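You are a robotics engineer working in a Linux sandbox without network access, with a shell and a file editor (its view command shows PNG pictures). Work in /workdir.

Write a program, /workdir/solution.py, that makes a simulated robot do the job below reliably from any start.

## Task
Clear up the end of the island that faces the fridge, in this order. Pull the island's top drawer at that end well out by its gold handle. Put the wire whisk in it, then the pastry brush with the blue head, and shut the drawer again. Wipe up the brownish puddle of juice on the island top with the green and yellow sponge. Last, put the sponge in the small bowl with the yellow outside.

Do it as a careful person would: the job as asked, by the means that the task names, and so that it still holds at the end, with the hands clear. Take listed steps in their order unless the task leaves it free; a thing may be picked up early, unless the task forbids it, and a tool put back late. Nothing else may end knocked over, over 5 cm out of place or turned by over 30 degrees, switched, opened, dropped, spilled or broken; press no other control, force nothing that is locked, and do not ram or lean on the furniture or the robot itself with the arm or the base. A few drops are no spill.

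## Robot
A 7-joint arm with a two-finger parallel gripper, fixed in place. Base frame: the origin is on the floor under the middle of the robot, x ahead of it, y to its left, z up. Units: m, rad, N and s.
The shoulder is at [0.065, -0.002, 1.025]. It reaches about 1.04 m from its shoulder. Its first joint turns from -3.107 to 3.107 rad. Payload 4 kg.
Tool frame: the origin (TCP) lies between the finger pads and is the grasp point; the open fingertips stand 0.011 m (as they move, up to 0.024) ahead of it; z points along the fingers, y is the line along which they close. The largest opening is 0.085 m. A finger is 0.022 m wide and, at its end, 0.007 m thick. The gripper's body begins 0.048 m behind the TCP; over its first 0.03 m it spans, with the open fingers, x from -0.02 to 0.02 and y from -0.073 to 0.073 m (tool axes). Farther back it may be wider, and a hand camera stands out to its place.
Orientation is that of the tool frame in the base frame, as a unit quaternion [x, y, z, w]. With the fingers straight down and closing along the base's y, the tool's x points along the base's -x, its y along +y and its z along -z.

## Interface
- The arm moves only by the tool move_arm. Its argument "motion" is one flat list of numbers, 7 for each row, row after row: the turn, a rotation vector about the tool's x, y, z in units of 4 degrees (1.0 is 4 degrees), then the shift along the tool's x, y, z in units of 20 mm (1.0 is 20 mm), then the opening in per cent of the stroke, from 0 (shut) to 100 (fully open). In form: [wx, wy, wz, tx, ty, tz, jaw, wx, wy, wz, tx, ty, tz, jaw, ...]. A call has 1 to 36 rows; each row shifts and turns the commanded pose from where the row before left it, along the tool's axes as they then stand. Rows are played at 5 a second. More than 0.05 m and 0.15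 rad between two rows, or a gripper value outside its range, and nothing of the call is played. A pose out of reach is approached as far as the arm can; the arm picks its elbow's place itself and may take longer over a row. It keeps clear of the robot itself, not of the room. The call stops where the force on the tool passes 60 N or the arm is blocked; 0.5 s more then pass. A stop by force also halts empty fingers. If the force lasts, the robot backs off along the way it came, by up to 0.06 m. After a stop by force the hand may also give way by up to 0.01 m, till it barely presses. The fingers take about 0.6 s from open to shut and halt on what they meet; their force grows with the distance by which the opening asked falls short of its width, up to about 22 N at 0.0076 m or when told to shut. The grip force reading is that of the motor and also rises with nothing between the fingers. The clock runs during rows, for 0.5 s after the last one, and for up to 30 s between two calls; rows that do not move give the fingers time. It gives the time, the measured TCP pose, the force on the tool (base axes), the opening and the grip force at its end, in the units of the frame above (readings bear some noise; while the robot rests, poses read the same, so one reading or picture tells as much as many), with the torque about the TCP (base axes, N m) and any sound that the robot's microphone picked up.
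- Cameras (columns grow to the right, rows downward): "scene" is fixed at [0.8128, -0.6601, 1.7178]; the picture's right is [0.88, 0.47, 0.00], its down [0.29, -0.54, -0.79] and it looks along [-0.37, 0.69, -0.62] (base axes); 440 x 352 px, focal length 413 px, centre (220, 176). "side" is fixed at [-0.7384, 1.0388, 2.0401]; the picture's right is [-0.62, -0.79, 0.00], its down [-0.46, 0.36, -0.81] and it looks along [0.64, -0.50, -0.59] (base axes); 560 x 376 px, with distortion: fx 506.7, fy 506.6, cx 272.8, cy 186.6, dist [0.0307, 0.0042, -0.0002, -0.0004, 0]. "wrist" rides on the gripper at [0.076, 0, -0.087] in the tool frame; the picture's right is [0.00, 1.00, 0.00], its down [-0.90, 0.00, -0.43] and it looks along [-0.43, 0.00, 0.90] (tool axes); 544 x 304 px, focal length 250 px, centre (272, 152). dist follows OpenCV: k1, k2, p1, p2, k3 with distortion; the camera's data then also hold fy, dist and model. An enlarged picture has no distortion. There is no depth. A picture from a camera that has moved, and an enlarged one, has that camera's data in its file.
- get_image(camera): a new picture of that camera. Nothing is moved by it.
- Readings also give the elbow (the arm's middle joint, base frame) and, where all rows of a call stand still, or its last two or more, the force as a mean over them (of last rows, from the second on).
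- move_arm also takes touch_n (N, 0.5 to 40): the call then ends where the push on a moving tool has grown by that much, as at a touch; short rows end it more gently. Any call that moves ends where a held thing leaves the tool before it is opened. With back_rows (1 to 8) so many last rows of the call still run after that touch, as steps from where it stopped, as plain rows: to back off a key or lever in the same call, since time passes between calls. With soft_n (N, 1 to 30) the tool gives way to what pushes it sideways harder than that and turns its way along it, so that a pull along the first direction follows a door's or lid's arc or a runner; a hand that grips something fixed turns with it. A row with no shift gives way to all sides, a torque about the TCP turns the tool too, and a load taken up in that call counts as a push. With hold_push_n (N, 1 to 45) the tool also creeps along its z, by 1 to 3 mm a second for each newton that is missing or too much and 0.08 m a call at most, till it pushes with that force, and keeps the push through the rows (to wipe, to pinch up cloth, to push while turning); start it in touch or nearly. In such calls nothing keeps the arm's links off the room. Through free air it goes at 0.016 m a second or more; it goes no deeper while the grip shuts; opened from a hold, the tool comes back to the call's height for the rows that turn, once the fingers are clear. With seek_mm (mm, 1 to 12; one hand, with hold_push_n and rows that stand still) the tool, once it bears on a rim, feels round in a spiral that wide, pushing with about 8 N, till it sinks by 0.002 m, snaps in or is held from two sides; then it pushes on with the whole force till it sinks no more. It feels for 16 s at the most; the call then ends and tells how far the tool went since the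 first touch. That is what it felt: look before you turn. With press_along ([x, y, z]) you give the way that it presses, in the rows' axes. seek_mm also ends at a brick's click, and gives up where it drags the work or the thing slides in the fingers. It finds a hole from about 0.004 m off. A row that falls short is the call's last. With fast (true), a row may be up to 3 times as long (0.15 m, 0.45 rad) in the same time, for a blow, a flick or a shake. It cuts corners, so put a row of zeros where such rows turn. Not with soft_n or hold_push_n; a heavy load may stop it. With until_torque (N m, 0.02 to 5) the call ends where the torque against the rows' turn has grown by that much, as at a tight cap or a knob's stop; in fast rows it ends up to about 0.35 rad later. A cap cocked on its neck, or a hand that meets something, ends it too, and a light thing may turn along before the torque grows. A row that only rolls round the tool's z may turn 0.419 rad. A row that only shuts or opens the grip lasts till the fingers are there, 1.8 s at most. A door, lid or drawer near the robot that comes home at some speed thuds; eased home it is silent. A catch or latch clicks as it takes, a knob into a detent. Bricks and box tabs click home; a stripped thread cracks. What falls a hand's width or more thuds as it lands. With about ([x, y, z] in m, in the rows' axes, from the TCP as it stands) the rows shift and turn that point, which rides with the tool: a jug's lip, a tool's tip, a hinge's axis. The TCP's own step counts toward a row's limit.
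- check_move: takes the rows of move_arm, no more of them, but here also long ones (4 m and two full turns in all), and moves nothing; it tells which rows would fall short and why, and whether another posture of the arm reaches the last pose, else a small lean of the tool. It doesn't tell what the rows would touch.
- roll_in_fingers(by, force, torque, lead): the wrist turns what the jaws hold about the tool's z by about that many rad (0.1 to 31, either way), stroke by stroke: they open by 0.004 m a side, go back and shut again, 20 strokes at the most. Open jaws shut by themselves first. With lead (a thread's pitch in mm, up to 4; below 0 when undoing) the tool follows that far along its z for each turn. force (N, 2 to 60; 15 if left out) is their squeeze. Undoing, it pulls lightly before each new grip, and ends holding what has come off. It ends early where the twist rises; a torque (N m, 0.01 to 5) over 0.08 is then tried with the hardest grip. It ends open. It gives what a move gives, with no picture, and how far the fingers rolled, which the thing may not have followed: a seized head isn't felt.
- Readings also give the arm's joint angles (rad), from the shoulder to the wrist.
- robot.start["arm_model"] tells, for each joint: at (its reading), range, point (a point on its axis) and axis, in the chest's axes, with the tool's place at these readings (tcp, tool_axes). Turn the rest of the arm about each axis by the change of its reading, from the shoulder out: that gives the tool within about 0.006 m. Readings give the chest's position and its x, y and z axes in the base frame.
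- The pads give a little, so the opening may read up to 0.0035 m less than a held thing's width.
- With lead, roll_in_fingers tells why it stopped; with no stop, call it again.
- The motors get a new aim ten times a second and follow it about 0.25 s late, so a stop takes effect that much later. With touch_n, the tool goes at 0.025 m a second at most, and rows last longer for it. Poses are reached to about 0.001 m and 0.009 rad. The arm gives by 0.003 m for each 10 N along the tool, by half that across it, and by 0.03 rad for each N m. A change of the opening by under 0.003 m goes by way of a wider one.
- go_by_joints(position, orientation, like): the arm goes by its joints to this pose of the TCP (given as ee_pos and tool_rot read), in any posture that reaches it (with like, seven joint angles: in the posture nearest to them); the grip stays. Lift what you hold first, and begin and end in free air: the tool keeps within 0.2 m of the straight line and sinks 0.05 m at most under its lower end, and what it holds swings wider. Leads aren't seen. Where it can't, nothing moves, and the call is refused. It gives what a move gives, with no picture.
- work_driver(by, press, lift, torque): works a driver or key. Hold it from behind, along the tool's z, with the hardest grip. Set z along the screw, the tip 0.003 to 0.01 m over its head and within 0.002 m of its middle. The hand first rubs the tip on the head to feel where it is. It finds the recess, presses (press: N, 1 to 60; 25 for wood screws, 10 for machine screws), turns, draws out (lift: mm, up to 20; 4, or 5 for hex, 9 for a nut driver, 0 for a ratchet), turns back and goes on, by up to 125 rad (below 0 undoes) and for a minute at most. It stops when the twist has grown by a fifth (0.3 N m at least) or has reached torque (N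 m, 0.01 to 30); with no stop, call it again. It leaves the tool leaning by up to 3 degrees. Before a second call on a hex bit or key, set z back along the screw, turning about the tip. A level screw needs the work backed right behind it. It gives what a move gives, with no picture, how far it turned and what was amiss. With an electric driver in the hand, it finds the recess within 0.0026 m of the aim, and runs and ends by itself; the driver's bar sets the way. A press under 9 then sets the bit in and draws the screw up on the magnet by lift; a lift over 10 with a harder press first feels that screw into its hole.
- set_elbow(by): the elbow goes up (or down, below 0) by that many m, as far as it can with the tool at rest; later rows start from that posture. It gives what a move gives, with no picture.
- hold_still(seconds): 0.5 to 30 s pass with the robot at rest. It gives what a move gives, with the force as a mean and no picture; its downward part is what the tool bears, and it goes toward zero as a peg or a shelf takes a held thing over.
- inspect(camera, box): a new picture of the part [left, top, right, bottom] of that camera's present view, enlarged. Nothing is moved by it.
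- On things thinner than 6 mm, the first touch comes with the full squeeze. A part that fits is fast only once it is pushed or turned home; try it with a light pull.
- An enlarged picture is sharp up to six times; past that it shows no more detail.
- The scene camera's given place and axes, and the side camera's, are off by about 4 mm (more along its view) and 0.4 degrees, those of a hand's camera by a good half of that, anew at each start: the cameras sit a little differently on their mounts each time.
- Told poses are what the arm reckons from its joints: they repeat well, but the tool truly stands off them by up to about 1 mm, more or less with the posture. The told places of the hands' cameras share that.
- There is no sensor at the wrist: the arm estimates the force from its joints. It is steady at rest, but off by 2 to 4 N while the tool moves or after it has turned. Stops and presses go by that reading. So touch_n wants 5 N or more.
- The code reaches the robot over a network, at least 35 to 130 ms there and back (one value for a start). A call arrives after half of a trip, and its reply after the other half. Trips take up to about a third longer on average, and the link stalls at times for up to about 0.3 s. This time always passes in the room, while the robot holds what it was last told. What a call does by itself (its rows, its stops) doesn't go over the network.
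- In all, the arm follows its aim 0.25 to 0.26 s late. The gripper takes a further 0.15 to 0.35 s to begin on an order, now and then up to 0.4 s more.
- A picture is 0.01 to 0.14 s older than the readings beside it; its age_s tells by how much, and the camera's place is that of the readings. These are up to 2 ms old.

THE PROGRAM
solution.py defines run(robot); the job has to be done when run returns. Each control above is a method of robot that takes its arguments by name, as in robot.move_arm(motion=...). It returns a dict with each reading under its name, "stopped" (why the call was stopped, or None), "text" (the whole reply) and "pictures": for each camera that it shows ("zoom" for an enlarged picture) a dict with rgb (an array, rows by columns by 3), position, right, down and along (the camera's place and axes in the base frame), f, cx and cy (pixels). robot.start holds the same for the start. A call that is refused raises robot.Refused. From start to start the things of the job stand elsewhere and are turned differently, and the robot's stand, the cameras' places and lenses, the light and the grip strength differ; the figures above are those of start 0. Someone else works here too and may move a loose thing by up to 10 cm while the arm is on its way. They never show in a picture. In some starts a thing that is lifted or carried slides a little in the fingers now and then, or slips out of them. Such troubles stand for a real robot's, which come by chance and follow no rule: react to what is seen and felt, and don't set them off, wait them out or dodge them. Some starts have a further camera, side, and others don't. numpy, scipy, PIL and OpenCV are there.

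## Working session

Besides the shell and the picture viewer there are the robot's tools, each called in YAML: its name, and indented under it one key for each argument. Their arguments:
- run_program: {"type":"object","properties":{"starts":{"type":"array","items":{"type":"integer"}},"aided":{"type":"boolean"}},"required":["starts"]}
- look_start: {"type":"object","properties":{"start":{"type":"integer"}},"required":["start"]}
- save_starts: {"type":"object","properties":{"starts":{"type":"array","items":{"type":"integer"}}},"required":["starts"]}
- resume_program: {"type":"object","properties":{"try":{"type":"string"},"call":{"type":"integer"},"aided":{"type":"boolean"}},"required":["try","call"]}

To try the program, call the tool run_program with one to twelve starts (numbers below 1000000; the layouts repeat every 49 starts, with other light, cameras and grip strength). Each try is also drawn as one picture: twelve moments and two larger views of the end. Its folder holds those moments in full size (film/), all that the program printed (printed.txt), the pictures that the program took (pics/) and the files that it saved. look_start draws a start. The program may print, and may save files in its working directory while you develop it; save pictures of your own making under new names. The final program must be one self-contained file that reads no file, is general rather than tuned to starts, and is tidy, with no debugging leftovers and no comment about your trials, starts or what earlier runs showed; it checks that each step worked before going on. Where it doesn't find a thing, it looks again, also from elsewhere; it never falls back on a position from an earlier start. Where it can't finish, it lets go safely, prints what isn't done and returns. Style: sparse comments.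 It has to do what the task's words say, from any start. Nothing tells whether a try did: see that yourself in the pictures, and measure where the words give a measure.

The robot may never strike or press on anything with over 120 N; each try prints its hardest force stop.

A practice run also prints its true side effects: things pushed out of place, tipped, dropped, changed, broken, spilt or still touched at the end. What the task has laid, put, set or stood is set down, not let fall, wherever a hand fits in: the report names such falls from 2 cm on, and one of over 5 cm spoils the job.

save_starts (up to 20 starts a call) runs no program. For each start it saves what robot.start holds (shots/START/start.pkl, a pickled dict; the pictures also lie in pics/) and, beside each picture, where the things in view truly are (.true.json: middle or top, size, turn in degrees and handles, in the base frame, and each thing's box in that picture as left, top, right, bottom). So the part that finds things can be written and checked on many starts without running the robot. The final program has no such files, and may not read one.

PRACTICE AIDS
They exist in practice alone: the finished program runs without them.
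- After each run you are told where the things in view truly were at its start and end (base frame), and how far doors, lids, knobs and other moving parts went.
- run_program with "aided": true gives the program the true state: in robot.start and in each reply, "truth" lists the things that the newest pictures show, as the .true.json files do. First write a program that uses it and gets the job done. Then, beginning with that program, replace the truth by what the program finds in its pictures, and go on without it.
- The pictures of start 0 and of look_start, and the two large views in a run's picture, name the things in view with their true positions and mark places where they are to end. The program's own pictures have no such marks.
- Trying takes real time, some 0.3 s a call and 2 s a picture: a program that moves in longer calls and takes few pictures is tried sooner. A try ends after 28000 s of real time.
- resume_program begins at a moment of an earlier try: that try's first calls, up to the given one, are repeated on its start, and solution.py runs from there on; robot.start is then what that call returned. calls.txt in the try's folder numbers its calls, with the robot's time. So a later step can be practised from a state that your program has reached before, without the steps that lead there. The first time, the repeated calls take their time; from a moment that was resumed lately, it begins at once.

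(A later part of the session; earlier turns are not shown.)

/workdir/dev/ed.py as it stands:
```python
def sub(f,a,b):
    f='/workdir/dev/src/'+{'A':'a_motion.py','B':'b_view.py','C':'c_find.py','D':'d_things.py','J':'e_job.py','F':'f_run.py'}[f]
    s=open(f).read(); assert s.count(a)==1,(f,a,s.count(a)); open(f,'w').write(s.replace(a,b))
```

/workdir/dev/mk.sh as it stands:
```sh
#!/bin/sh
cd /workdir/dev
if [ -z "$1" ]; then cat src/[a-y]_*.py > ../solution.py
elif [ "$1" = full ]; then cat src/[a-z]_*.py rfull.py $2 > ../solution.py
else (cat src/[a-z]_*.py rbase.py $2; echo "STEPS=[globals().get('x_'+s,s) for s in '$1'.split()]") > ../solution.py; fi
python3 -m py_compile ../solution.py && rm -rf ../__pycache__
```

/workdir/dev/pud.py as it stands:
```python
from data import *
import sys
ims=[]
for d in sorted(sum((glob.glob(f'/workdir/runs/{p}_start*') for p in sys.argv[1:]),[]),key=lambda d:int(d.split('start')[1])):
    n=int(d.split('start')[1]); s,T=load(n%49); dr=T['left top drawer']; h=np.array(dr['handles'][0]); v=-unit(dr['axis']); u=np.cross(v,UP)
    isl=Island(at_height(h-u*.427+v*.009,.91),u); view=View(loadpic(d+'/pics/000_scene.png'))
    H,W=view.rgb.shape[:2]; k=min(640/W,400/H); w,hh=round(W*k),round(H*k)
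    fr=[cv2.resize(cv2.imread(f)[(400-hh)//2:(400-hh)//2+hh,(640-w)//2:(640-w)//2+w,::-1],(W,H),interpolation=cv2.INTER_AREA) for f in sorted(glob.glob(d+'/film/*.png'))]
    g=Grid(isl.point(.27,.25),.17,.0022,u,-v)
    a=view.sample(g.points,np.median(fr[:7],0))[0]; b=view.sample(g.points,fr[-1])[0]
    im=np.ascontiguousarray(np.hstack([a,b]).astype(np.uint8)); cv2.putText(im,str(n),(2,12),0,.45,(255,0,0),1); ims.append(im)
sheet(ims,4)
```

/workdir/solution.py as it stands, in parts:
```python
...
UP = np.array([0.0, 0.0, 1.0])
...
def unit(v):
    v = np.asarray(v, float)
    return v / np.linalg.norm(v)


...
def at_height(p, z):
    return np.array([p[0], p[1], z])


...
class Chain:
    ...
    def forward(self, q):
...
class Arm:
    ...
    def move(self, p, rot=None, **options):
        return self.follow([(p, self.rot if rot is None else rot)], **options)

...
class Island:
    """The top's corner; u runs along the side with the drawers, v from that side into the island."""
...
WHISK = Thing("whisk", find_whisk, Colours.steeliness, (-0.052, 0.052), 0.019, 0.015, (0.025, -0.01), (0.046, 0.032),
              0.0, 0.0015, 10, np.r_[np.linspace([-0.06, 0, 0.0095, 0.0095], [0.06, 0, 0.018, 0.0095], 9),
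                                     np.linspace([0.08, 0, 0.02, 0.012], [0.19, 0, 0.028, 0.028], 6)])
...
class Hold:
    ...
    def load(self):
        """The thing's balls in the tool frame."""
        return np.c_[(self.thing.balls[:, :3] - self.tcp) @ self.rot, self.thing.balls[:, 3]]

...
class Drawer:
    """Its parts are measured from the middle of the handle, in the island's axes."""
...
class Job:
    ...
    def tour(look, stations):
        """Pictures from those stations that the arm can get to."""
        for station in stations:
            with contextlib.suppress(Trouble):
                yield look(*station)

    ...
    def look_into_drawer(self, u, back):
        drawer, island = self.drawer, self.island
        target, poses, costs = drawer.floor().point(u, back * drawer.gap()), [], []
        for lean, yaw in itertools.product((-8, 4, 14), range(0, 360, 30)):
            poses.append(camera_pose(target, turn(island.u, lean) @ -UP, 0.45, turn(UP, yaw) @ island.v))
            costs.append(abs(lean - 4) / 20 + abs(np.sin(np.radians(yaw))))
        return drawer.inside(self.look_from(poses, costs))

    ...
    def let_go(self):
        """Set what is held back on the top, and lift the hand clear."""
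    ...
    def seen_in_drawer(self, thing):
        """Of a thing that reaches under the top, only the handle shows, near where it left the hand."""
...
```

```bash
cd /workdir; sed -n 40,135p runs/051_start1142/calls.txt | cut -c1-150; cat dev/uv.py; ls runs/051_start1142/pics | grep png | tr '\n' ' '
```

```text
40 103.4 s move_arm
41 104.6 s go_by_joints
42 106.0 s move_arm
43 106.0 s get_image
44 108.7 s move_arm
45 110.0 s go_by_joints
46 113.9 s move_arm
47 114.0 s get_image
48 118.3 s move_arm
49 118.3 s get_image
50 126.1 s move_arm
51 126.1 s get_image
52 127.2 s move_arm
53 129.3 s move_arm
54 129.4 s get_image
55 131.0 s move_arm
56 132.0 s move_arm
57 136.6 s move_arm
58 140.0 s move_arm
59 141.3 s move_arm
60 142.3 s move_arm
61 144.7 s move_arm
62 146.7 s go_by_joints
63 148.9 s move_arm
64 151.4 s go_by_joints
65 151.4 s get_image
66 154.1 s move_arm
67 155.5 s go_by_joints
68 155.6 s get_image
69 159.5 s move_arm
70 160.6 s go_by_joints
71 160.6 s get_image
72 164.0 s move_arm
73 166.0 s go_by_joints
74 166.1 s get_image
75 168.6 s move_arm
76 170.3 s go_by_joints
77 171.7 s move_arm
78 174.0 s go_by_joints
79 174.0 s get_image
80 178.4 s move_arm
81 178.5 s get_image
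82 182.5 s move_arm
83 183.8 s go_by_joints
84 186.0 s move_arm
85 187.5 s go_by_joints
86 193.2 s move_arm
87 194.8 s go_by_joints
88 194.9 s get_image
89 199.0 s move_arm
90 200.8 s go_by_joints
91 200.9 s get_image
92 204.6 s move_arm
93 207.2 s go_by_joints
94 207.2 s get_image
95 210.9 s move_arm
96 212.5 s go_by_joints
97 213.9 s move_arm
98 215.8 s go_by_joints
99 217.1 s move_arm
100 219.0 s go_by_joints
101 220.5 s move_arm
102 221.7 s go_by_joints
103 221.8 s get_image
104 225.0 s move_arm
105 227.4 s go_by_joints
106 228.9 s move_arm
107 231.3 s go_by_joints
108 233.5 s move_arm
109 235.5 s go_by_joints
110 237.8 s move_arm
111 239.3 s go_by_joints
112 239.3 s get_image
113 243.2 s move_arm
114 245.3 s go_by_joints
115 245.4 s get_image
116 249.0 s move_arm
117 250.4 s go_by_joints
118 250.5 s get_image
119 254.3 s move_arm
120 254.5 s get_image
121 258.1 s move_arm
122 259.6 s go_by_joints
123 259.7 s get_image
124 262.3 s move_arm
125 262.4 s get_image
126 266.2 s move_arm
127 268.2 s go_by_joints
128 268.3 s get_image
129 271.7 s move_arm
130 271.7 s get_image
131 275.9 s move_arm
132 277.8 s go_by_joints
133 277.9 s get_image
134 282.4 s move_arm
135 282.4 s get_image
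# uv.py ncols scale 043_1059 first last : wrist pictures (by order) of an unlogged run
from data import *
import sys
fs=sorted(glob.glob('/workdir/runs/'+sys.argv[3].replace('_','_start')+'/pics/*_wrist.png')); ims=[]; print(len(fs))
for k in range(int(sys.argv[4]),min(len(fs),int(sys.argv[5])+1)):
    p=loadpic(fs[k]); im=p['rgb'].copy(); cv2.putText(im,f"{k} {os.path.basename(fs[k])[:3]} z{p['position'][2]:.3f}",(3,16),0,.6,(255,0,0),2); ims.append(im)
sheet(ims,int(sys.argv[1]),float(sys.argv[2]))
000_scene.png 000_side.png 000_wrist.png 004_wrist.png 007_wrist.png 010_wrist.png 018_wrist.png 026_wrist.png 033_wrist.png 036_wrist.png 056_wrist.png 061_wrist.png 064_wrist.png 067_wrist.png 070_wrist.png 083_wrist.png 087_wrist.png 090_wrist.png 094_wrist.png 100_wrist.png 102_wrist.png 111_wrist.png 114_wrist.png 118_wrist.png 128_wrist.png 138_wrist.png 142_wrist.png 145_wrist.png 147_wrist.png 151_wrist.png 153_wrist.png 156_wrist.png 158_wrist.png 162_wrist.png 164_wrist.png 167_wrist.png 181_wrist.png 203_wrist.png 209_wrist.png 213_wrist.png 216_wrist.png 223_wrist.png 225_wrist.png 228_wrist.png 233_wrist.png 
```

View /workdir/runs/051_start1142/film.png

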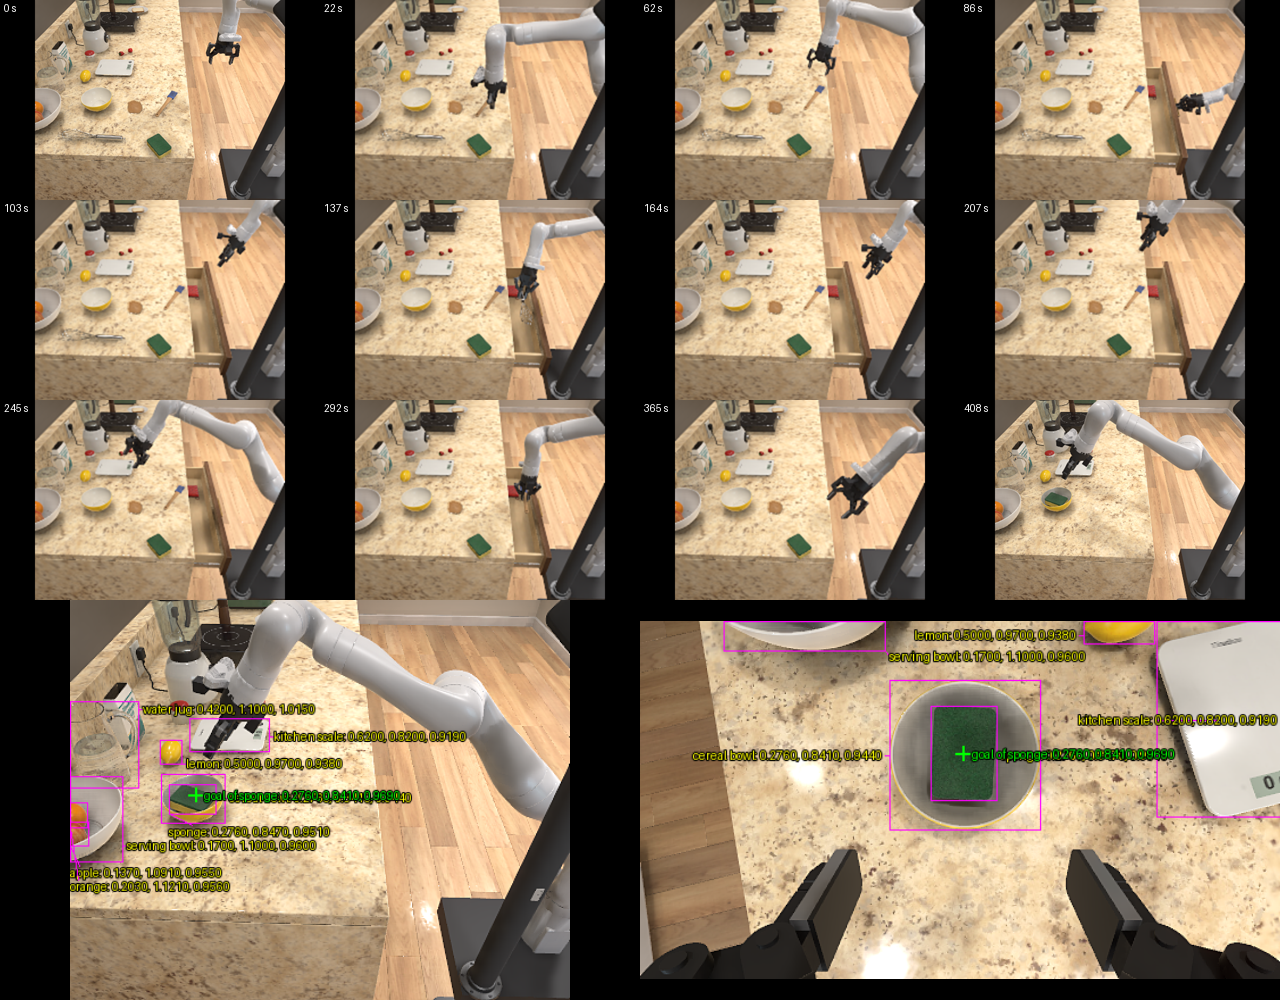

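```bash
cd /workdir/dev; python3 uv.py 2 1 051_1142 13 16
```

```text
43
```

View /workdir/dev/v.png

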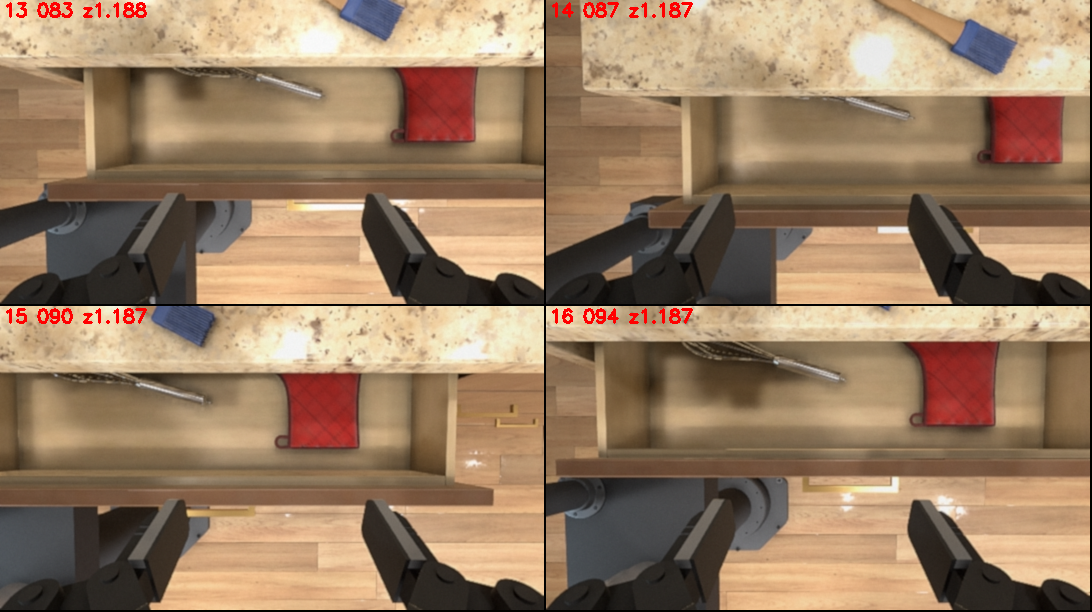

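```bash
cd /workdir/dev; cp ../solution.py final_v5.py; python3 pud.py 049 050 051; cp v.png pud2.png; python3 - <<'E'
from ed import sub
sub('J','''    def look_into_drawer(self, u, back):''','''    def look_into_drawer(self, u, back, slant=4):''')
sub('J','''itertools.product((-8, 4, 14), range(0, 360, 30)):''','''itertools.product((slant - 12, slant, slant + 10), range(0, 360, 30)):''')
sub('J','''costs.append(abs(lean - 4) / 20 + ''','''costs.append(abs(lean - slant) / 20 + ''')
sub('J','''        for view in self.tour(self.look_into_drawer, ((0.25, 0.5), (0.18, 0.75), (0.45, 0.5), (0.3, 0.25))):''',
'''        stations = (0.25, 0.5), (0.18, 0.75), (0.3, 1.0, 26), (0.45, 0.5), (0.3, 0.25)
        for view in self.tour(self.look_into_drawer, stations):''')
E
./mk.sh full
```

```text
(no output)
```

run_program:
  starts: [1142]
  aided: true

```text
start 1142: the program ran to its end; ended at 301 s after 141 calls; force stops 0; side effects: none; picture: runs/052_start1142/film.png
truly, at the start (base frame, m): left top drawer middle [0.418, 0.604, 0.766], slid to 0.0 (shut 0.0, open 0.46); whisk middle [0.07, 0.82, 0.937], turned 90.0 degrees; pastry brush middle [0.309, 0.501, 0.916], turned -27.0 degrees; sponge middle [0.033, 0.529, 0.926]; cereal bowl middle [0.276, 0.841, 0.944], turned -89.0 degrees
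truly, at the end (base frame, m): left top drawer middle [0.418, 0.604, 0.766], slid to 0.0 (shut 0.0, open 0.46); whisk middle [0.232, 0.529, 0.769], turned 179.0 degrees; pastry brush middle [0.426, 0.503, 0.753], turned 0.0 degrees; sponge middle [0.276, 0.847, 0.951]; cereal bowl middle [0.276, 0.841, 0.944], turned -89.0 degrees; lemon middle [0.5, 0.97, 0.938], turned 0.0 degrees; apple middle [0.137, 1.091, 0.955], turned 0.0 degrees; serving bowl middle [0.17, 1.1, 0.96], turned 0.0 degrees; orange middle [0.203, 1.121, 0.956], turned 39.0 degrees; water jug middle [0.42, 1.1, 1.015], turned -60.0 degrees; kitchen scale middle [0.62, 0.82, 0.919], turned 0.0 degrees
truly, parts that move: left top drawer slides from 0 (shut) to 460 (open) mm: 0 at the start, 0 to 182.5 on the way, 0 at the end; kitchen scale tare button slides from 0 (shut) to 2 (open) mm: -0 at the start, -0 to -0 on the way, -0 at the end; right pantry door turns from 0 (shut) to 105 (open) degrees: 0 at the start, 0 to 0 on the way, 0 at the end; left pantry door turns from 0 (shut) to 95 (open) degrees: 0 at the start, 0 to 0 on the way, 0 at the end
20 23 34 22 11 22 9 All done.
```

View /workdir/dev/pud2.png

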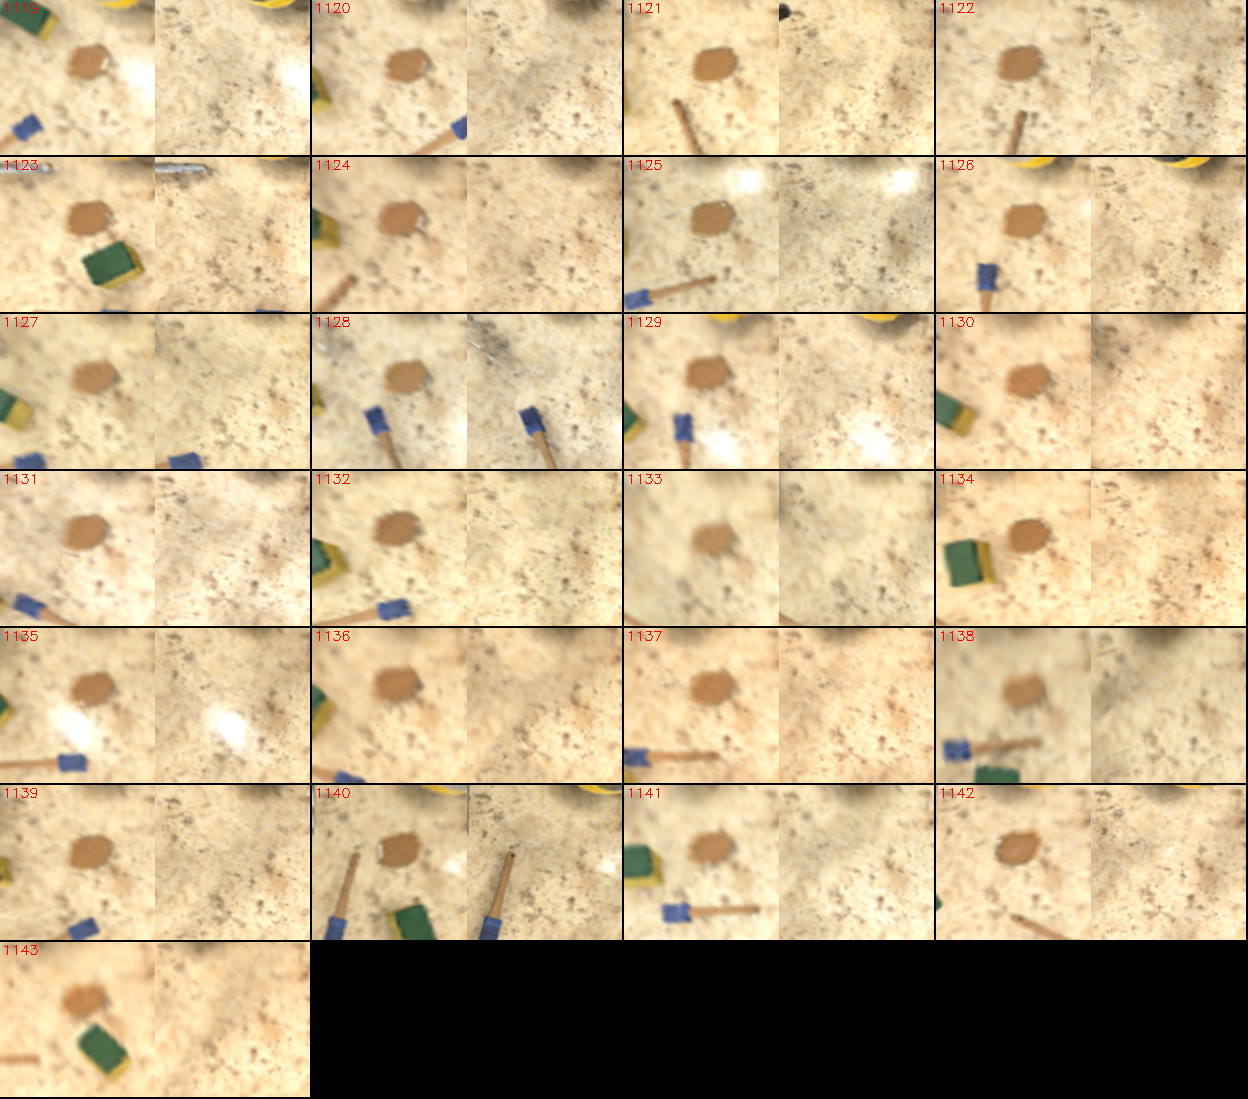

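```bash
cd /workdir/dev; cat src/[a-y]_*.py > ../solution.py; python3 - <<'E'
from data import *
s,T=load(1142%49); dr=T['left top drawer']
open('/workdir/solution.py','a').write(f'''

def run(robot):
    print(robot.start["text"][:400])
    j = Job(robot); h = np.array({list(dr['handles'][0])}); v = -unit({list(dr['axis'])}); u = np.cross(v, UP)
    j.arm.chain.tool = Rotation.from_quat({list(s['tool_rot'])}).as_matrix() if np.allclose(j.arm.chain.rest, {list(s['arm_model']['at'])}, atol=.02) else j.arm.chain.tool
    print("fk", j.arm.chain.forward(j.arm.q)[2], j.arm.p)
    j.island = Island(at_height(h - u * .427 + v * .009, .91), u); j.drawer = Drawer(j.island, h); j.drawer.out = .181
    j.arm.move(at_height(j.arm.p, 1.02))
    f = j.look_into_drawer
    j.look_into_drawer = lambda *a: (print("station", a), f(*a))[1]
    print("seen", j.seen_in_drawer(WHISK), [c.centres[[0, -1]].round(3) for c in j.drawer.contents])
''')
E
```

```text
(no output)
```

resume_program:
  try: "051_start1142"
  call: 58
  aided: true

```text
start 1142: the program ran to its end; ended at 165 s after 12 calls; force stops 0; side effects: sponge was laid on the spill, not wiped over it; picture: runs/053_start1142/film.png
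truly, at the start (base frame, m): left top drawer middle [0.418, 0.604, 0.766], slid to 0.0 (shut 0.0, open 0.46); whisk middle [0.07, 0.82, 0.937], turned 90.0 degrees; pastry brush middle [0.309, 0.501, 0.916], turned -27.0 degrees; sponge middle [0.033, 0.529, 0.926]; cereal bowl middle [0.276, 0.841, 0.944], turned -89.0 degrees
truly, at the end (base frame, m): left top drawer middle [0.418, 0.422, 0.766], slid to 0.1824 (shut 0.0, open 0.46); whisk middle [0.277, 0.405, 0.755], turned 166.0 degrees; linen drawer top [0.418, 0.475, 0.742], turned 0.0 degrees; pastry brush middle [0.359, 0.46, 0.916], turned -27.0 degrees; sponge middle [0.033, 0.529, 0.926]; cereal bowl middle [0.276, 0.841, 0.944], turned -89.0 degrees; oven glove middle [0.588, 0.437, 0.756], turned 90.0 degrees
truly, parts that move: left top drawer slides from 0 (shut) to 460 (open) mm: 0 at the start, 0 to 182.5 on the way, 182.4 at the end; right pantry door turns from 0 (shut) to 105 (open) degrees: 0 at the start, 0 to 0 on the way, 0 at the end; left pantry door turns from 0 (shut) to 95 (open) degrees: 0 at the start, 0 to 0 on the way, 0 at the end
time_s: 140.0
ee_pos: [0.3211, 0.321, 0.906]
tool_rot: [-0.029, 0.964, 0.117, -0.238]
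ft_force: [-0.9, -1.2, -0.2]
moment: [0.09, -0.16, -0.38]
gripper_width: 0.0
grip_force: 32.7
joint angles: [-0.051, 0.904, -1.112, 1.639, 0.284, 1.161, 2.157]
elbow: [0.386, -0.0251, 1.2891]
joints allow a turn about the tool's z of: [6.283, -1.745]
chest position: [-0.0, -0.0001, 1.0248]
chest axes: [[1.0, 0.0,
fk [[0.32155503 0.32070314 0.90608314]] [0.3211 0.321  0.906 ]
station (0.25, 0.5)
station (0.18, 0.75)
station (0.3, 1.0, 26)
seen True [array([[0.406, 0.365, 0.752],
       [0.167, 0.44 , 0.77 ]])]
```

```bash
cd /workdir/dev; python3 - <<'E'
from ed import sub
sub('J','''                    raise
                self.let_go()

    # ------------------------------------------------------------ the utensils''','''                    raise
                print(f"Trying again: {trouble}.")
                self.let_go()

    # ------------------------------------------------------------ the utensils''')
E
./mk.sh; rm -rf src_v6; cp -r src src_v6; cp ../solution.py final_v6.py; diff final_v5.py ../solution.py; awk 'length>120{print FNR}' ../solution.py; md5sum ../solution.py
```

```text
1266c1266
<     def look_into_drawer(self, u, back):
---
>     def look_into_drawer(self, u, back, slant=4):
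1269c1269
<         for lean, yaw in itertools.product((-8, 4, 14), range(0, 360, 30)):
---
>         for lean, yaw in itertools.product((slant - 12, slant, slant + 10), range(0, 360, 30)):
1271c1271
<             costs.append(abs(lean - 4) / 20 + abs(np.sin(np.radians(yaw))))
---
>             costs.append(abs(lean - slant) / 20 + abs(np.sin(np.radians(yaw))))
1368a1369
>                 print(f"Trying again: {trouble}.")
1402c1403,1404
<         for view in self.tour(self.look_into_drawer, ((0.25, 0.5), (0.18, 0.75), (0.45, 0.5), (0.3, 0.25))):
---
>         stations = (0.25, 0.5), (0.18, 0.75), (0.3, 1.0, 26), (0.45, 0.5), (0.3, 0.25)
>         for view in self.tour(self.look_into_drawer, stations):
49b5bc53c9f3aad5abdd2c160e3d25a3  ../solution.py
```

run_program:
  starts: [1144,1145,1146,1147,1148,1149,1150,1151,1152,1153,1154,1155]

```text
start 1144: the program ran to its end; ended at 188 s after 87 calls; force stops 0; side effects: none; picture: runs/054_start1144/film.png
truly, at the start (base frame, m): left top drawer middle [0.652, 0.132, 0.766], slid to 0.0 (shut 0.0, open 0.46); whisk middle [0.518, 0.514, 0.937], turned -136.0 degrees; pastry brush middle [0.347, 0.197, 0.916], turned -28.0 degrees; sponge middle [0.334, 0.369, 0.926]; cereal bowl middle [0.722, 0.405, 0.944], turned 94.0 degrees
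truly, at the end (base frame, m): left top drawer middle [0.652, 0.132, 0.766], slid to -0.0 (shut 0.0, open 0.46); whisk middle [0.518, 0.514, 0.937], turned -136.0 degrees; pastry brush middle [0.347, 0.197, 0.916], turned -28.0 degrees; sponge middle [0.722, 0.404, 0.95]; cereal bowl middle [0.722, 0.405, 0.944], turned 94.0 degrees; lemon middle [0.969, 0.333, 0.938], turned -45.0 degrees; apple middle [0.797, 0.675, 0.955], turned -45.0 degrees; serving bowl middle [0.827, 0.658, 0.96], turned -45.0 degrees; orange middle [0.865, 0.65, 0.956], turned -6.0 degrees; water jug middle [1.004, 0.481, 1.015], turned -105.0 degrees; kitchen scale middle [0.947, 0.142, 0.919], turned -45.0 degrees
truly, parts that move: left top drawer slides from 0 (shut) to 460 (open) mm: 0 at the start, 0 to 97 on the way, -0 at the end; kitchen scale tare button slides from 0 (shut) to 2 (open) mm: -0 at the start, -0 to -0 on the way, -0 at the end; right pantry door turns from 0 (shut) to 105 (open) degrees: 0 at the start, 0 to 0 on the way, 0 at the end; left pantry door turns from 0 (shut) to 95 (open) degrees: 0 at the start, 0 to 0 on the way, 0 at the end
Not done: pulling the drawer well out and putting the whisk and the brush in (it meets the robot's pedestal after 0.10 m, too little for the hand)

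start 1145: the program ran to its end; ended at 190 s after 90 calls; force stops 0; side effects: none; picture: runs/054_start1145/film.png
truly, at the start (base frame, m): left top drawer middle [0.418, 0.504, 0.766], slid to 0.0 (shut 0.0, open 0.46); whisk middle [0.099, 0.693, 0.936], turned 0.0 degrees; pastry brush middle [0.257, 0.346, 0.916], turned 130.0 degrees; sponge middle [0.092, 0.488, 0.926]; cereal bowl middle [0.342, 0.733, 0.944], turned -177.0 degrees
truly, at the end (base frame, m): left top drawer middle [0.418, 0.504, 0.766], slid to 0.0 (shut 0.0, open 0.46); whisk middle [0.099, 0.693, 0.936], turned 0.0 degrees; pastry brush middle [0.257, 0.346, 0.916], turned 130.0 degrees; sponge middle [0.346, 0.737, 0.951]; cereal bowl middle [0.342, 0.733, 0.944], turned -177.0 degrees; lemon middle [0.5, 0.87, 0.938], turned 0.0 degrees; kitchen scale middle [0.62, 0.72, 0.919], turned 0.0 degrees; water jug middle [0.42, 1.0, 1.015], turned -60.0 degrees; kitchen scale tare button middle [0.675, 0.634, 0.929], slid to -0.0 (shut 0.0, open 0.002); serving bowl middle [0.17, 1.0, 0.96], turned 0.0 degrees; apple middle [0.137, 0.991, 0.955], turned 0.0 degrees; orange middle [0.203, 1.021, 0.956], turned 39.0 degrees
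truly, parts that move: left top drawer slides from 0 (shut) to 460 (open) mm: 0 at the start, 0 to 82.5 on the way, 0 at the end; kitchen scale tare button slides from 0 (shut) to 2 (open) mm: -0 at the start, -0 to -0 on the way, -0 at the end; right pantry door turns from 0 (shut) to 105 (open) degrees: 0 at the start, 0 to 0 on the way, 0 at the end; left pantry door turns from 0 (shut) to 95 (open) degrees: 0 at the start, 0 to 0 on the way, 0 at the end; dial turns from 0 (shut) to 355 (open) degrees: 0 at the start, 0 to 0 on the way, 0 at the end
Not done: pulling the drawer well out and putting the whisk and the brush in (it meets the robot's pedestal after 0.08 m, too little for the hand)

start 1146: the program ran to its end; ended at 384 s after 178 calls; force stops 0; side effects: pastry brush was let fall 2 cm into its place; picture: runs/054_start1146/film.png
truly, at the start (base frame, m): left top drawer middle [0.468, 0.554, 0.766], slid to 0.0 (shut 0.0, open 0.46); whisk middle [0.12, 0.77, 0.937], turned 90.0 degrees; pastry brush middle [0.132, 0.402, 0.916], turned 48.0 degrees; sponge middle [0.17, 0.56, 0.926]; cereal bowl middle [0.347, 0.792, 0.944], turned -116.0 degrees
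truly, at the end (base frame, m): left top drawer middle [0.468, 0.554, 0.766], slid to 0.0 (shut 0.0, open 0.46); whisk middle [0.372, 0.533, 0.769], turned 105.0 degrees; pastry brush middle [0.505, 0.489, 0.748], turned 76.0 degrees; sponge middle [0.349, 0.795, 0.951]; cereal bowl middle [0.347, 0.792, 0.944], turned -116.0 degrees; lemon middle [0.55, 0.92, 0.938], turned 0.0 degrees; serving bowl middle [0.22, 1.05, 0.96], turned 0.0 degrees; apple middle [0.187, 1.041, 0.955], turned 0.0 degrees; water jug middle [0.47, 1.05, 1.015], turned -60.0 degrees; orange middle [0.253, 1.071, 0.956], turned 39.0 degrees; kitchen scale middle [0.67, 0.77, 0.919], turned 0.0 degrees
truly, parts that move: left top drawer slides from 0 (shut) to 460 (open) mm: 0 at the start, 0 to 132.5 on the way, 0 at the end; right pantry door turns from 0 (shut) to 105 (open) degrees: 0 at the start, 0 to 0 on the way, 0 at the end; left pantry door turns from 0 (shut) to 95 (open) degrees: 0 at the start, 0 to 0 on the way, 0 at the end; kitchen scale tare button slides from 0 (shut) to 2 (open) mm: -0 at the start, -0 to -0 on the way, -0 at the end
Trying again: the arm finds no way there.
Trying again: the brush slipped out.
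All done.

start 1147: the program ran to its end; ended at 178 s after 88 calls; force stops 0; side effects: none; picture: runs/054_start1147/film.png
truly, at the start (base frame, m): left top drawer middle [0.518, 0.504, 0.766], slid to 0.0 (shut 0.0, open 0.46); whisk middle [0.149, 0.702, 0.937], turned 94.0 degrees; pastry brush middle [0.318, 0.322, 0.916], turned 179.0 degrees; sponge middle [0.186, 0.484, 0.926]; cereal bowl middle [0.383, 0.737, 0.944], turned -162.0 degrees
truly, at the end (base frame, m): left top drawer middle [0.518, 0.504, 0.766], slid to 0.0 (shut 0.0, open 0.46); whisk middle [0.149, 0.702, 0.937], turned 94.0 degrees; pastry brush middle [0.318, 0.322, 0.916], turned 179.0 degrees; sponge middle [0.382, 0.74, 0.95]; cereal bowl middle [0.383, 0.737, 0.944], turned -162.0 degrees; lemon middle [0.6, 0.87, 0.938], turned 0.0 degrees; apple middle [0.237, 0.991, 0.955], turned 0.0 degrees; serving bowl middle [0.27, 1.0, 0.96], turned 0.0 degrees; orange middle [0.303, 1.021, 0.956], turned 39.0 degrees; water jug middle [0.52, 1.0, 1.015], turned -60.0 degrees; kitchen scale middle [0.72, 0.72, 0.919], turned 0.0 degrees
truly, parts that move: left top drawer slides from 0 (shut) to 460 (open) mm: 0 at the start, 0 to 82.5 on the way, 0 at the end; left pantry door turns from 0 (shut) to 95 (open) degrees: 0 at the start, 0 to 0 on the way, 0 at the end; right pantry door turns from 0 (shut) to 105 (open) degrees: 0 at the start, 0 to 0 on the way, 0 at the end; kitchen scale tare button slides from 0 (shut) to 2 (open) mm: -0 at the start, -0 to -0 on the way, -0 at the end; dial turns from 0 (shut) to 355 (open) degrees: 0 at the start, 0 to 0 on the way, 0 at the end
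Not done: pulling the drawer well out and putting the whisk and the brush in (it meets the robot's pedestal after 0.08 m, too little for the hand)

start 1148: the program ran to its end; ended at 276 s after 118 calls; force stops 0; side effects: none; picture: runs/054_start1148/film.png
truly, at the start (base frame, m): left top drawer middle [0.793, 0.062, 0.766], slid to 0.0 (shut 0.0, open 0.46); whisk middle [0.677, 0.456, 0.937], turned -118.0 degrees; pastry brush middle [0.527, 0.224, 0.916], turned 70.0 degrees; sponge middle [0.65, 0.113, 0.926]; cereal bowl middle [0.843, 0.356, 0.944], turned 116.0 degrees
truly, at the end (base frame, m): left top drawer middle [0.793, 0.062, 0.766], slid to 0.0 (shut 0.0, open 0.46); whisk middle [0.666, 0.177, 0.769], turned -46.0 degrees; pastry brush middle [0.65, 0.066, 0.748], turned 135.0 degrees; sponge middle [0.847, 0.358, 0.951]; cereal bowl middle [0.843, 0.356, 0.944], turned 116.0 degrees; apple middle [0.939, 0.604, 0.955], turned -45.0 degrees; serving bowl middle [0.969, 0.587, 0.96], turned -45.0 degrees; orange middle [1.007, 0.579, 0.956], turned -6.0 degrees; lemon middle [1.11, 0.262, 0.938], turned -45.0 degrees; water jug middle [1.145, 0.411, 1.015], turned -105.0 degrees
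truly, parts that move: left top drawer slides from 0 (shut) to 460 (open) mm: 0 at the start, 0 to 297.1 on the way, 0 at the end; kitchen scale tare button slides from 0 (shut) to 2 (open) mm: -0 at the start, -0 to -0 on the way, -0 at the end; right pantry door turns from 0 (shut) to 105 (open) degrees: 0 at the start, 0 to 0 on the way, 0 at the end; left pantry door turns from 0 (shut) to 95 (open) degrees: 0 at the start, 0 to 0 on the way, 0 at the end
All done.

start 1149: the program ran to its end; ended at 324 s after 155 calls; force stops 0; side effects: none; picture: runs/054_start1149/film.png
truly, at the start (base frame, m): left top drawer middle [0.722, 0.203, 0.766], slid to 0.0 (shut 0.0, open 0.46); whisk middle [0.633, 0.589, 0.937], turned -144.0 degrees; pastry brush middle [0.384, 0.294, 0.916], turned 146.0 degrees; sponge middle [0.449, 0.455, 0.926]; cereal bowl middle [0.802, 0.432, 0.944], turned 142.0 degrees
truly, at the end (base frame, m): left top drawer middle [0.722, 0.203, 0.766], slid to 0.0 (shut 0.0, open 0.46); whisk middle [0.56, 0.277, 0.769], turned -44.0 degrees; pastry brush middle [0.662, 0.135, 0.748], turned -45.0 degrees; sponge middle [0.804, 0.434, 0.951]; cereal bowl middle [0.802, 0.432, 0.944], turned 142.0 degrees; lemon middle [1.039, 0.403, 0.938], turned -45.0 degrees; kitchen scale middle [1.018, 0.213, 0.919], turned -45.0 degrees; water jug middle [1.075, 0.552, 1.015], turned -105.0 degrees; serving bowl middle [0.898, 0.729, 0.96], turned -45.0 degrees; apple middle [0.868, 0.746, 0.955], turned -45.0 degrees; orange middle [0.936, 0.721, 0.956], turned -6.0 degrees; kitchen scale tare button middle [0.996, 0.113, 0.929], slid to -0.0 (shut 0.0, open 0.002)
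truly, parts that move: left top drawer slides from 0 (shut) to 460 (open) mm: 0 at the start, 0 to 197 on the way, 0 at the end; right pantry door turns from 0 (shut) to 105 (open) degrees: 0 at the start, 0 to 0 on the way, 0 at the end; left pantry door turns from 0 (shut) to 95 (open) degrees: 0 at the start, 0 to 0 on the way, 0 at the end; kitchen scale tare button slides from 0 (shut) to 2 (open) mm: -0 at the start, -0 to -0 on the way, -0 at the end
Trying again: the brush slipped out.
All done.

start 1150: the program ran to its end; ended at 364 s after 161 calls; force stops 0; side effects: none; picture: runs/054_start1150/film.png
truly, at the start (base frame, m): left top drawer middle [0.722, -0.08, 0.766], slid to 0.0 (shut 0.0, open 0.46); whisk middle [0.617, 0.32, 0.937], turned -161.0 degrees; pastry brush middle [0.399, 0.031, 0.916], turned 137.0 degrees; sponge middle [0.537, 0.069, 0.926]; cereal bowl middle [0.78, 0.168, 0.944], turned -111.0 degrees
truly, at the end (base frame, m): left top drawer middle [0.722, -0.08, 0.766], slid to 0.0 (shut 0.0, open 0.46); whisk middle [0.687, -0.103, 0.768], turned 132.0 degrees; pastry brush middle [0.666, -0.153, 0.748], turned -44.0 degrees; sponge middle [0.78, 0.168, 0.95]; cereal bowl middle [0.78, 0.168, 0.944], turned -111.0 degrees; lemon middle [1.039, 0.12, 0.938], turned -45.0 degrees; apple middle [0.879, 0.463, 0.955], turned -40.0 degrees; serving bowl middle [0.91, 0.448, 0.96], turned -42.0 degrees; water jug middle [1.075, 0.269, 1.015], turned -105.0 degrees; orange middle [0.949, 0.442, 0.956], turned -3.0 degrees
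truly, parts that move: left top drawer slides from 0 (shut) to 460 (open) mm: 0 at the start, 0 to 197.1 on the way, 0 at the end; kitchen scale tare button slides from 0 (shut) to 2 (open) mm: -0 at the start, -0 to -0 on the way, -0 at the end; right pantry door turns from 0 (shut) to 105 (open) degrees: 0 at the start, 0 to 0 on the way, 0 at the end; left pantry door turns from 0 (shut) to 95 (open) degrees: 0 at the start, 0 to 0 on the way, 0 at the end
All done.

start 1151: the program ran to its end; ended at 325 s after 146 calls; force stops 0; side effects: none; picture: runs/054_start1151/film.png
truly, at the start (base frame, m): left top drawer middle [0.668, 0.554, 0.766], slid to 0.0 (shut 0.0, open 0.46); whisk middle [0.342, 0.778, 0.937], turned 45.0 degrees; pastry brush middle [0.524, 0.379, 0.916], turned 166.0 degrees; sponge middle [0.296, 0.482, 0.926]; cereal bowl middle [0.599, 0.759, 0.944], turned 13.0 degrees
truly, at the end (base frame, m): left top drawer middle [0.668, 0.554, 0.766], slid to 0.0 (shut 0.0, open 0.46); whisk middle [0.565, 0.645, 0.769], turned -1.0 degrees; pastry brush middle [0.564, 0.456, 0.748], turned -180.0 degrees; sponge middle [0.604, 0.765, 0.952]; cereal bowl middle [0.599, 0.759, 0.944], turned 13.0 degrees; lemon middle [0.75, 0.92, 0.938], turned 0.0 degrees; kitchen scale middle [0.87, 0.77, 0.919], turned 0.0 degrees
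truly, parts that move: left top drawer slides from 0 (shut) to 460 (open) mm: 0 at the start, 0 to 394.8 on the way, 0 at the end; left pantry door turns from 0 (shut) to 95 (open) degrees: 0 at the start, 0 to 0 on the way, 0 at the end; right pantry door turns from 0 (shut) to 105 (open) degrees: 0 at the start, 0 to 0 on the way, 0 at the end; kitchen scale tare button slides from 0 (shut) to 2 (open) mm: -0 at the start, -0 to -0 on the way, -0 at the end; dial turns from 0 (shut) to 355 (open) degrees: 0 at the start, 0 to 0 on the way, 0 at the end
All done.

start 1152: the program ran to its end; ended at 187 s after 84 calls; force stops 0; side effects: none; picture: runs/054_start1152/film.png
truly, at the start (base frame, m): left top drawer middle [0.652, 0.132, 0.766], slid to 0.0 (shut 0.0, open 0.46); whisk middle [0.586, 0.49, 0.937], turned 55.0 degrees; pastry brush middle [0.478, 0.142, 0.916], turned 130.0 degrees; sponge middle [0.288, 0.25, 0.926]; cereal bowl middle [0.725, 0.391, 0.944], turned 119.0 degrees
truly, at the end (base frame, m): left top drawer middle [0.652, 0.132, 0.766], slid to -0.0 (shut 0.0, open 0.46); whisk middle [0.586, 0.49, 0.937], turned 55.0 degrees; pastry brush middle [0.478, 0.142, 0.916], turned 130.0 degrees; sponge middle [0.726, 0.39, 0.95]; cereal bowl middle [0.725, 0.391, 0.944], turned 119.0 degrees; lemon middle [0.969, 0.333, 0.938], turned -45.0 degrees; serving bowl middle [0.827, 0.658, 0.96], turned -45.0 degrees; apple middle [0.797, 0.675, 0.955], turned -45.0 degrees; water jug middle [1.004, 0.481, 1.015], turned -105.0 degrees; orange middle [0.865, 0.65, 0.956], turned -6.0 degrees; kitchen scale middle [0.947, 0.142, 0.919], turned -45.0 degrees
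truly, parts that move: left top drawer slides from 0 (shut) to 460 (open) mm: 0 at the start, 0 to 97 on the way, -0 at the end; kitchen scale tare button slides from 0 (shut) to 2 (open) mm: -0 at the start, -0 to -0 on the way, -0 at the end; left pantry door turns from 0 (shut) to 95 (open) degrees: 0 at the start, 0 to 0 on the way, 0 at the end; right pantry door turns from 0 (shut) to 105 (open) degrees: 0 at the start, 0 to 0 on the way, 0 at the end
Not done: pulling the drawer well out and putting the whisk and the brush in (it meets the robot's pedestal after 0.10 m, too little for the hand)

start 1153: the program ran to its end; ended at 307 s after 134 calls; force stops 0; side effects: none; picture: runs/054_start1153/film.png
truly, at the start (base frame, m): left top drawer middle [0.568, 0.454, 0.766], slid to 0.0 (shut 0.0, open 0.46); whisk middle [0.22, 0.67, 0.937], turned 90.0 degrees; pastry brush middle [0.376, 0.319, 0.916], turned 125.0 degrees; sponge middle [0.229, 0.301, 0.926]; cereal bowl middle [0.402, 0.704, 0.944], turned -155.0 degrees
truly, at the end (base frame, m): left top drawer middle [0.568, 0.454, 0.766], slid to 0.0 (shut 0.0, open 0.46); whisk middle [0.416, 0.567, 0.769], turned 179.0 degrees; pastry brush middle [0.496, 0.357, 0.748], turned 180.0 degrees; sponge middle [0.402, 0.704, 0.95]; cereal bowl middle [0.402, 0.704, 0.944], turned -155.0 degrees; apple middle [0.287, 0.941, 0.955], turned 0.0 degrees; serving bowl middle [0.32, 0.95, 0.96], turned 0.0 degrees; orange middle [0.353, 0.971, 0.956], turned 39.0 degrees; lemon middle [0.65, 0.82, 0.938], turned 0.0 degrees; water jug middle [0.57, 0.95, 1.015], turned -60.0 degrees
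truly, parts that move: left top drawer slides from 0 (shut) to 460 (open) mm: 0 at the start, 0 to 398.4 on the way, 0 at the end; left pantry door turns from 0 (shut) to 95 (open) degrees: 0 at the start, 0 to 0 on the way, 0 at the end; right pantry door turns from 0 (shut) to 105 (open) degrees: 0 at the start, 0 to 0 on the way, 0 at the end; kitchen scale tare button slides from 0 (shut) to 2 (open) mm: -0 at the start, -0 to -0 on the way, -0 at the end
All done.

start 1154: the program ran to its end; ended at 173 s after 79 calls; force stops 0; side effects: none; picture: runs/054_start1154/film.png
truly, at the start (base frame, m): left top drawer middle [0.652, 0.132, 0.766], slid to 0.0 (shut 0.0, open 0.46); whisk middle [0.569, 0.509, 0.936], turned -69.0 degrees; pastry brush middle [0.379, 0.245, 0.916], turned -76.0 degrees; sponge middle [0.432, 0.417, 0.926]; cereal bowl middle [0.778, 0.369, 0.944], turned 56.0 degrees
truly, at the end (base frame, m): left top drawer middle [0.652, 0.132, 0.766], slid to 0.0 (shut 0.0, open 0.46); whisk middle [0.569, 0.509, 0.936], turned -69.0 degrees; pastry brush middle [0.379, 0.245, 0.916], turned -76.0 degrees; sponge middle [0.778, 0.369, 0.95]; cereal bowl middle [0.778, 0.369, 0.944], turned 56.0 degrees; lemon middle [0.969, 0.333, 0.938], turned -45.0 degrees; water jug middle [1.004, 0.481, 1.015], turned -105.0 degrees; kitchen scale middle [0.947, 0.142, 0.919], turned -45.0 degrees; serving bowl middle [0.827, 0.658, 0.96], turned -45.0 degrees; apple middle [0.797, 0.675, 0.955], turned -45.0 degrees; orange middle [0.865, 0.65, 0.956], turned -6.0 degrees; kitchen scale tare button middle [0.926, 0.042, 0.929], slid to -0.0 (shut 0.0, open 0.002)
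truly, parts that move: left top drawer slides from 0 (shut) to 460 (open) mm: 0 at the start, 0 to 97 on the way, 0 at the end; kitchen scale tare button slides from 0 (shut) to 2 (open) mm: -0 at the start, -0 to -0 on the way, -0 at the end; right pantry door turns from 0 (shut) to 105 (open) degrees: 0 at the start, 0 to 0 on the way, 0 at the end; left pantry door turns from 0 (shut) to 95 (open) degrees: 0 at the start, 0 to 0 on the way, 0 at the end; dial turns from 0 (shut) to 355 (open) degrees: 0 at the start, 0 to 0 on the way, 0 at the end
Not done: pulling the drawer well out and putting the whisk and the brush in (it meets the robot's pedestal after 0.10 m, too little for the hand)

start 1155: the program ran to its end; ended at 305 s after 135 calls; force stops 0; side effects: none; picture: runs/054_start1155/film.png
truly, at the start (base frame, m): left top drawer middle [0.722, -0.08, 0.766], slid to 0.0 (shut 0.0, open 0.46); whisk middle [0.683, 0.3, 0.937], turned -58.0 degrees; pastry brush middle [0.434, -0.013, 0.916], turned -26.0 degrees; sponge middle [0.466, 0.139, 0.926]; cereal bowl middle [0.872, 0.058, 0.944], turned -42.0 degrees
truly, at the end (base frame, m): left top drawer middle [0.722, -0.08, 0.766], slid to 0.0 (shut 0.0, open 0.46); whisk middle [0.639, -0.077, 0.769], turned -51.0 degrees; pastry brush middle [0.539, -0.025, 0.748], turned -45.0 degrees; sponge middle [0.875, 0.058, 0.951]; cereal bowl middle [0.872, 0.058, 0.944], turned -42.0 degrees; lemon middle [1.039, 0.121, 0.938], turned -45.0 degrees; kitchen scale middle [1.018, -0.07, 0.919], turned -45.0 degrees; kitchen scale tare button middle [0.996, -0.17, 0.929], slid to -0.0 (shut 0.0, open 0.002); water jug middle [1.075, 0.269, 1.015], turned -105.0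 degrees
truly, parts that move: left top drawer slides from 0 (shut) to 460 (open) mm: 0 at the start, 0 to 197.1 on the way, 0 at the end; kitchen scale tare button slides from 0 (shut) to 2 (open) mm: -0 at the start, -0 to -0 on the way, -0 at the end; right pantry door turns from 0 (shut) to 105 (open) degrees: 0 at the start, 0 to 0 on the way, 0 at the end; left pantry door turns from 0 (shut) to 95 (open) degrees: 0 at the start, 0 to 0 on the way, 0 at the end; dial turns from 0 (shut) to 355 (open) degrees: 0 at the start, 0 to 0 on the way, 0 at the end
All done.
```

```bash
cd /workdir/dev; python3 uv.py 3 0.75 054_1150 8 16
```

```text
37
```

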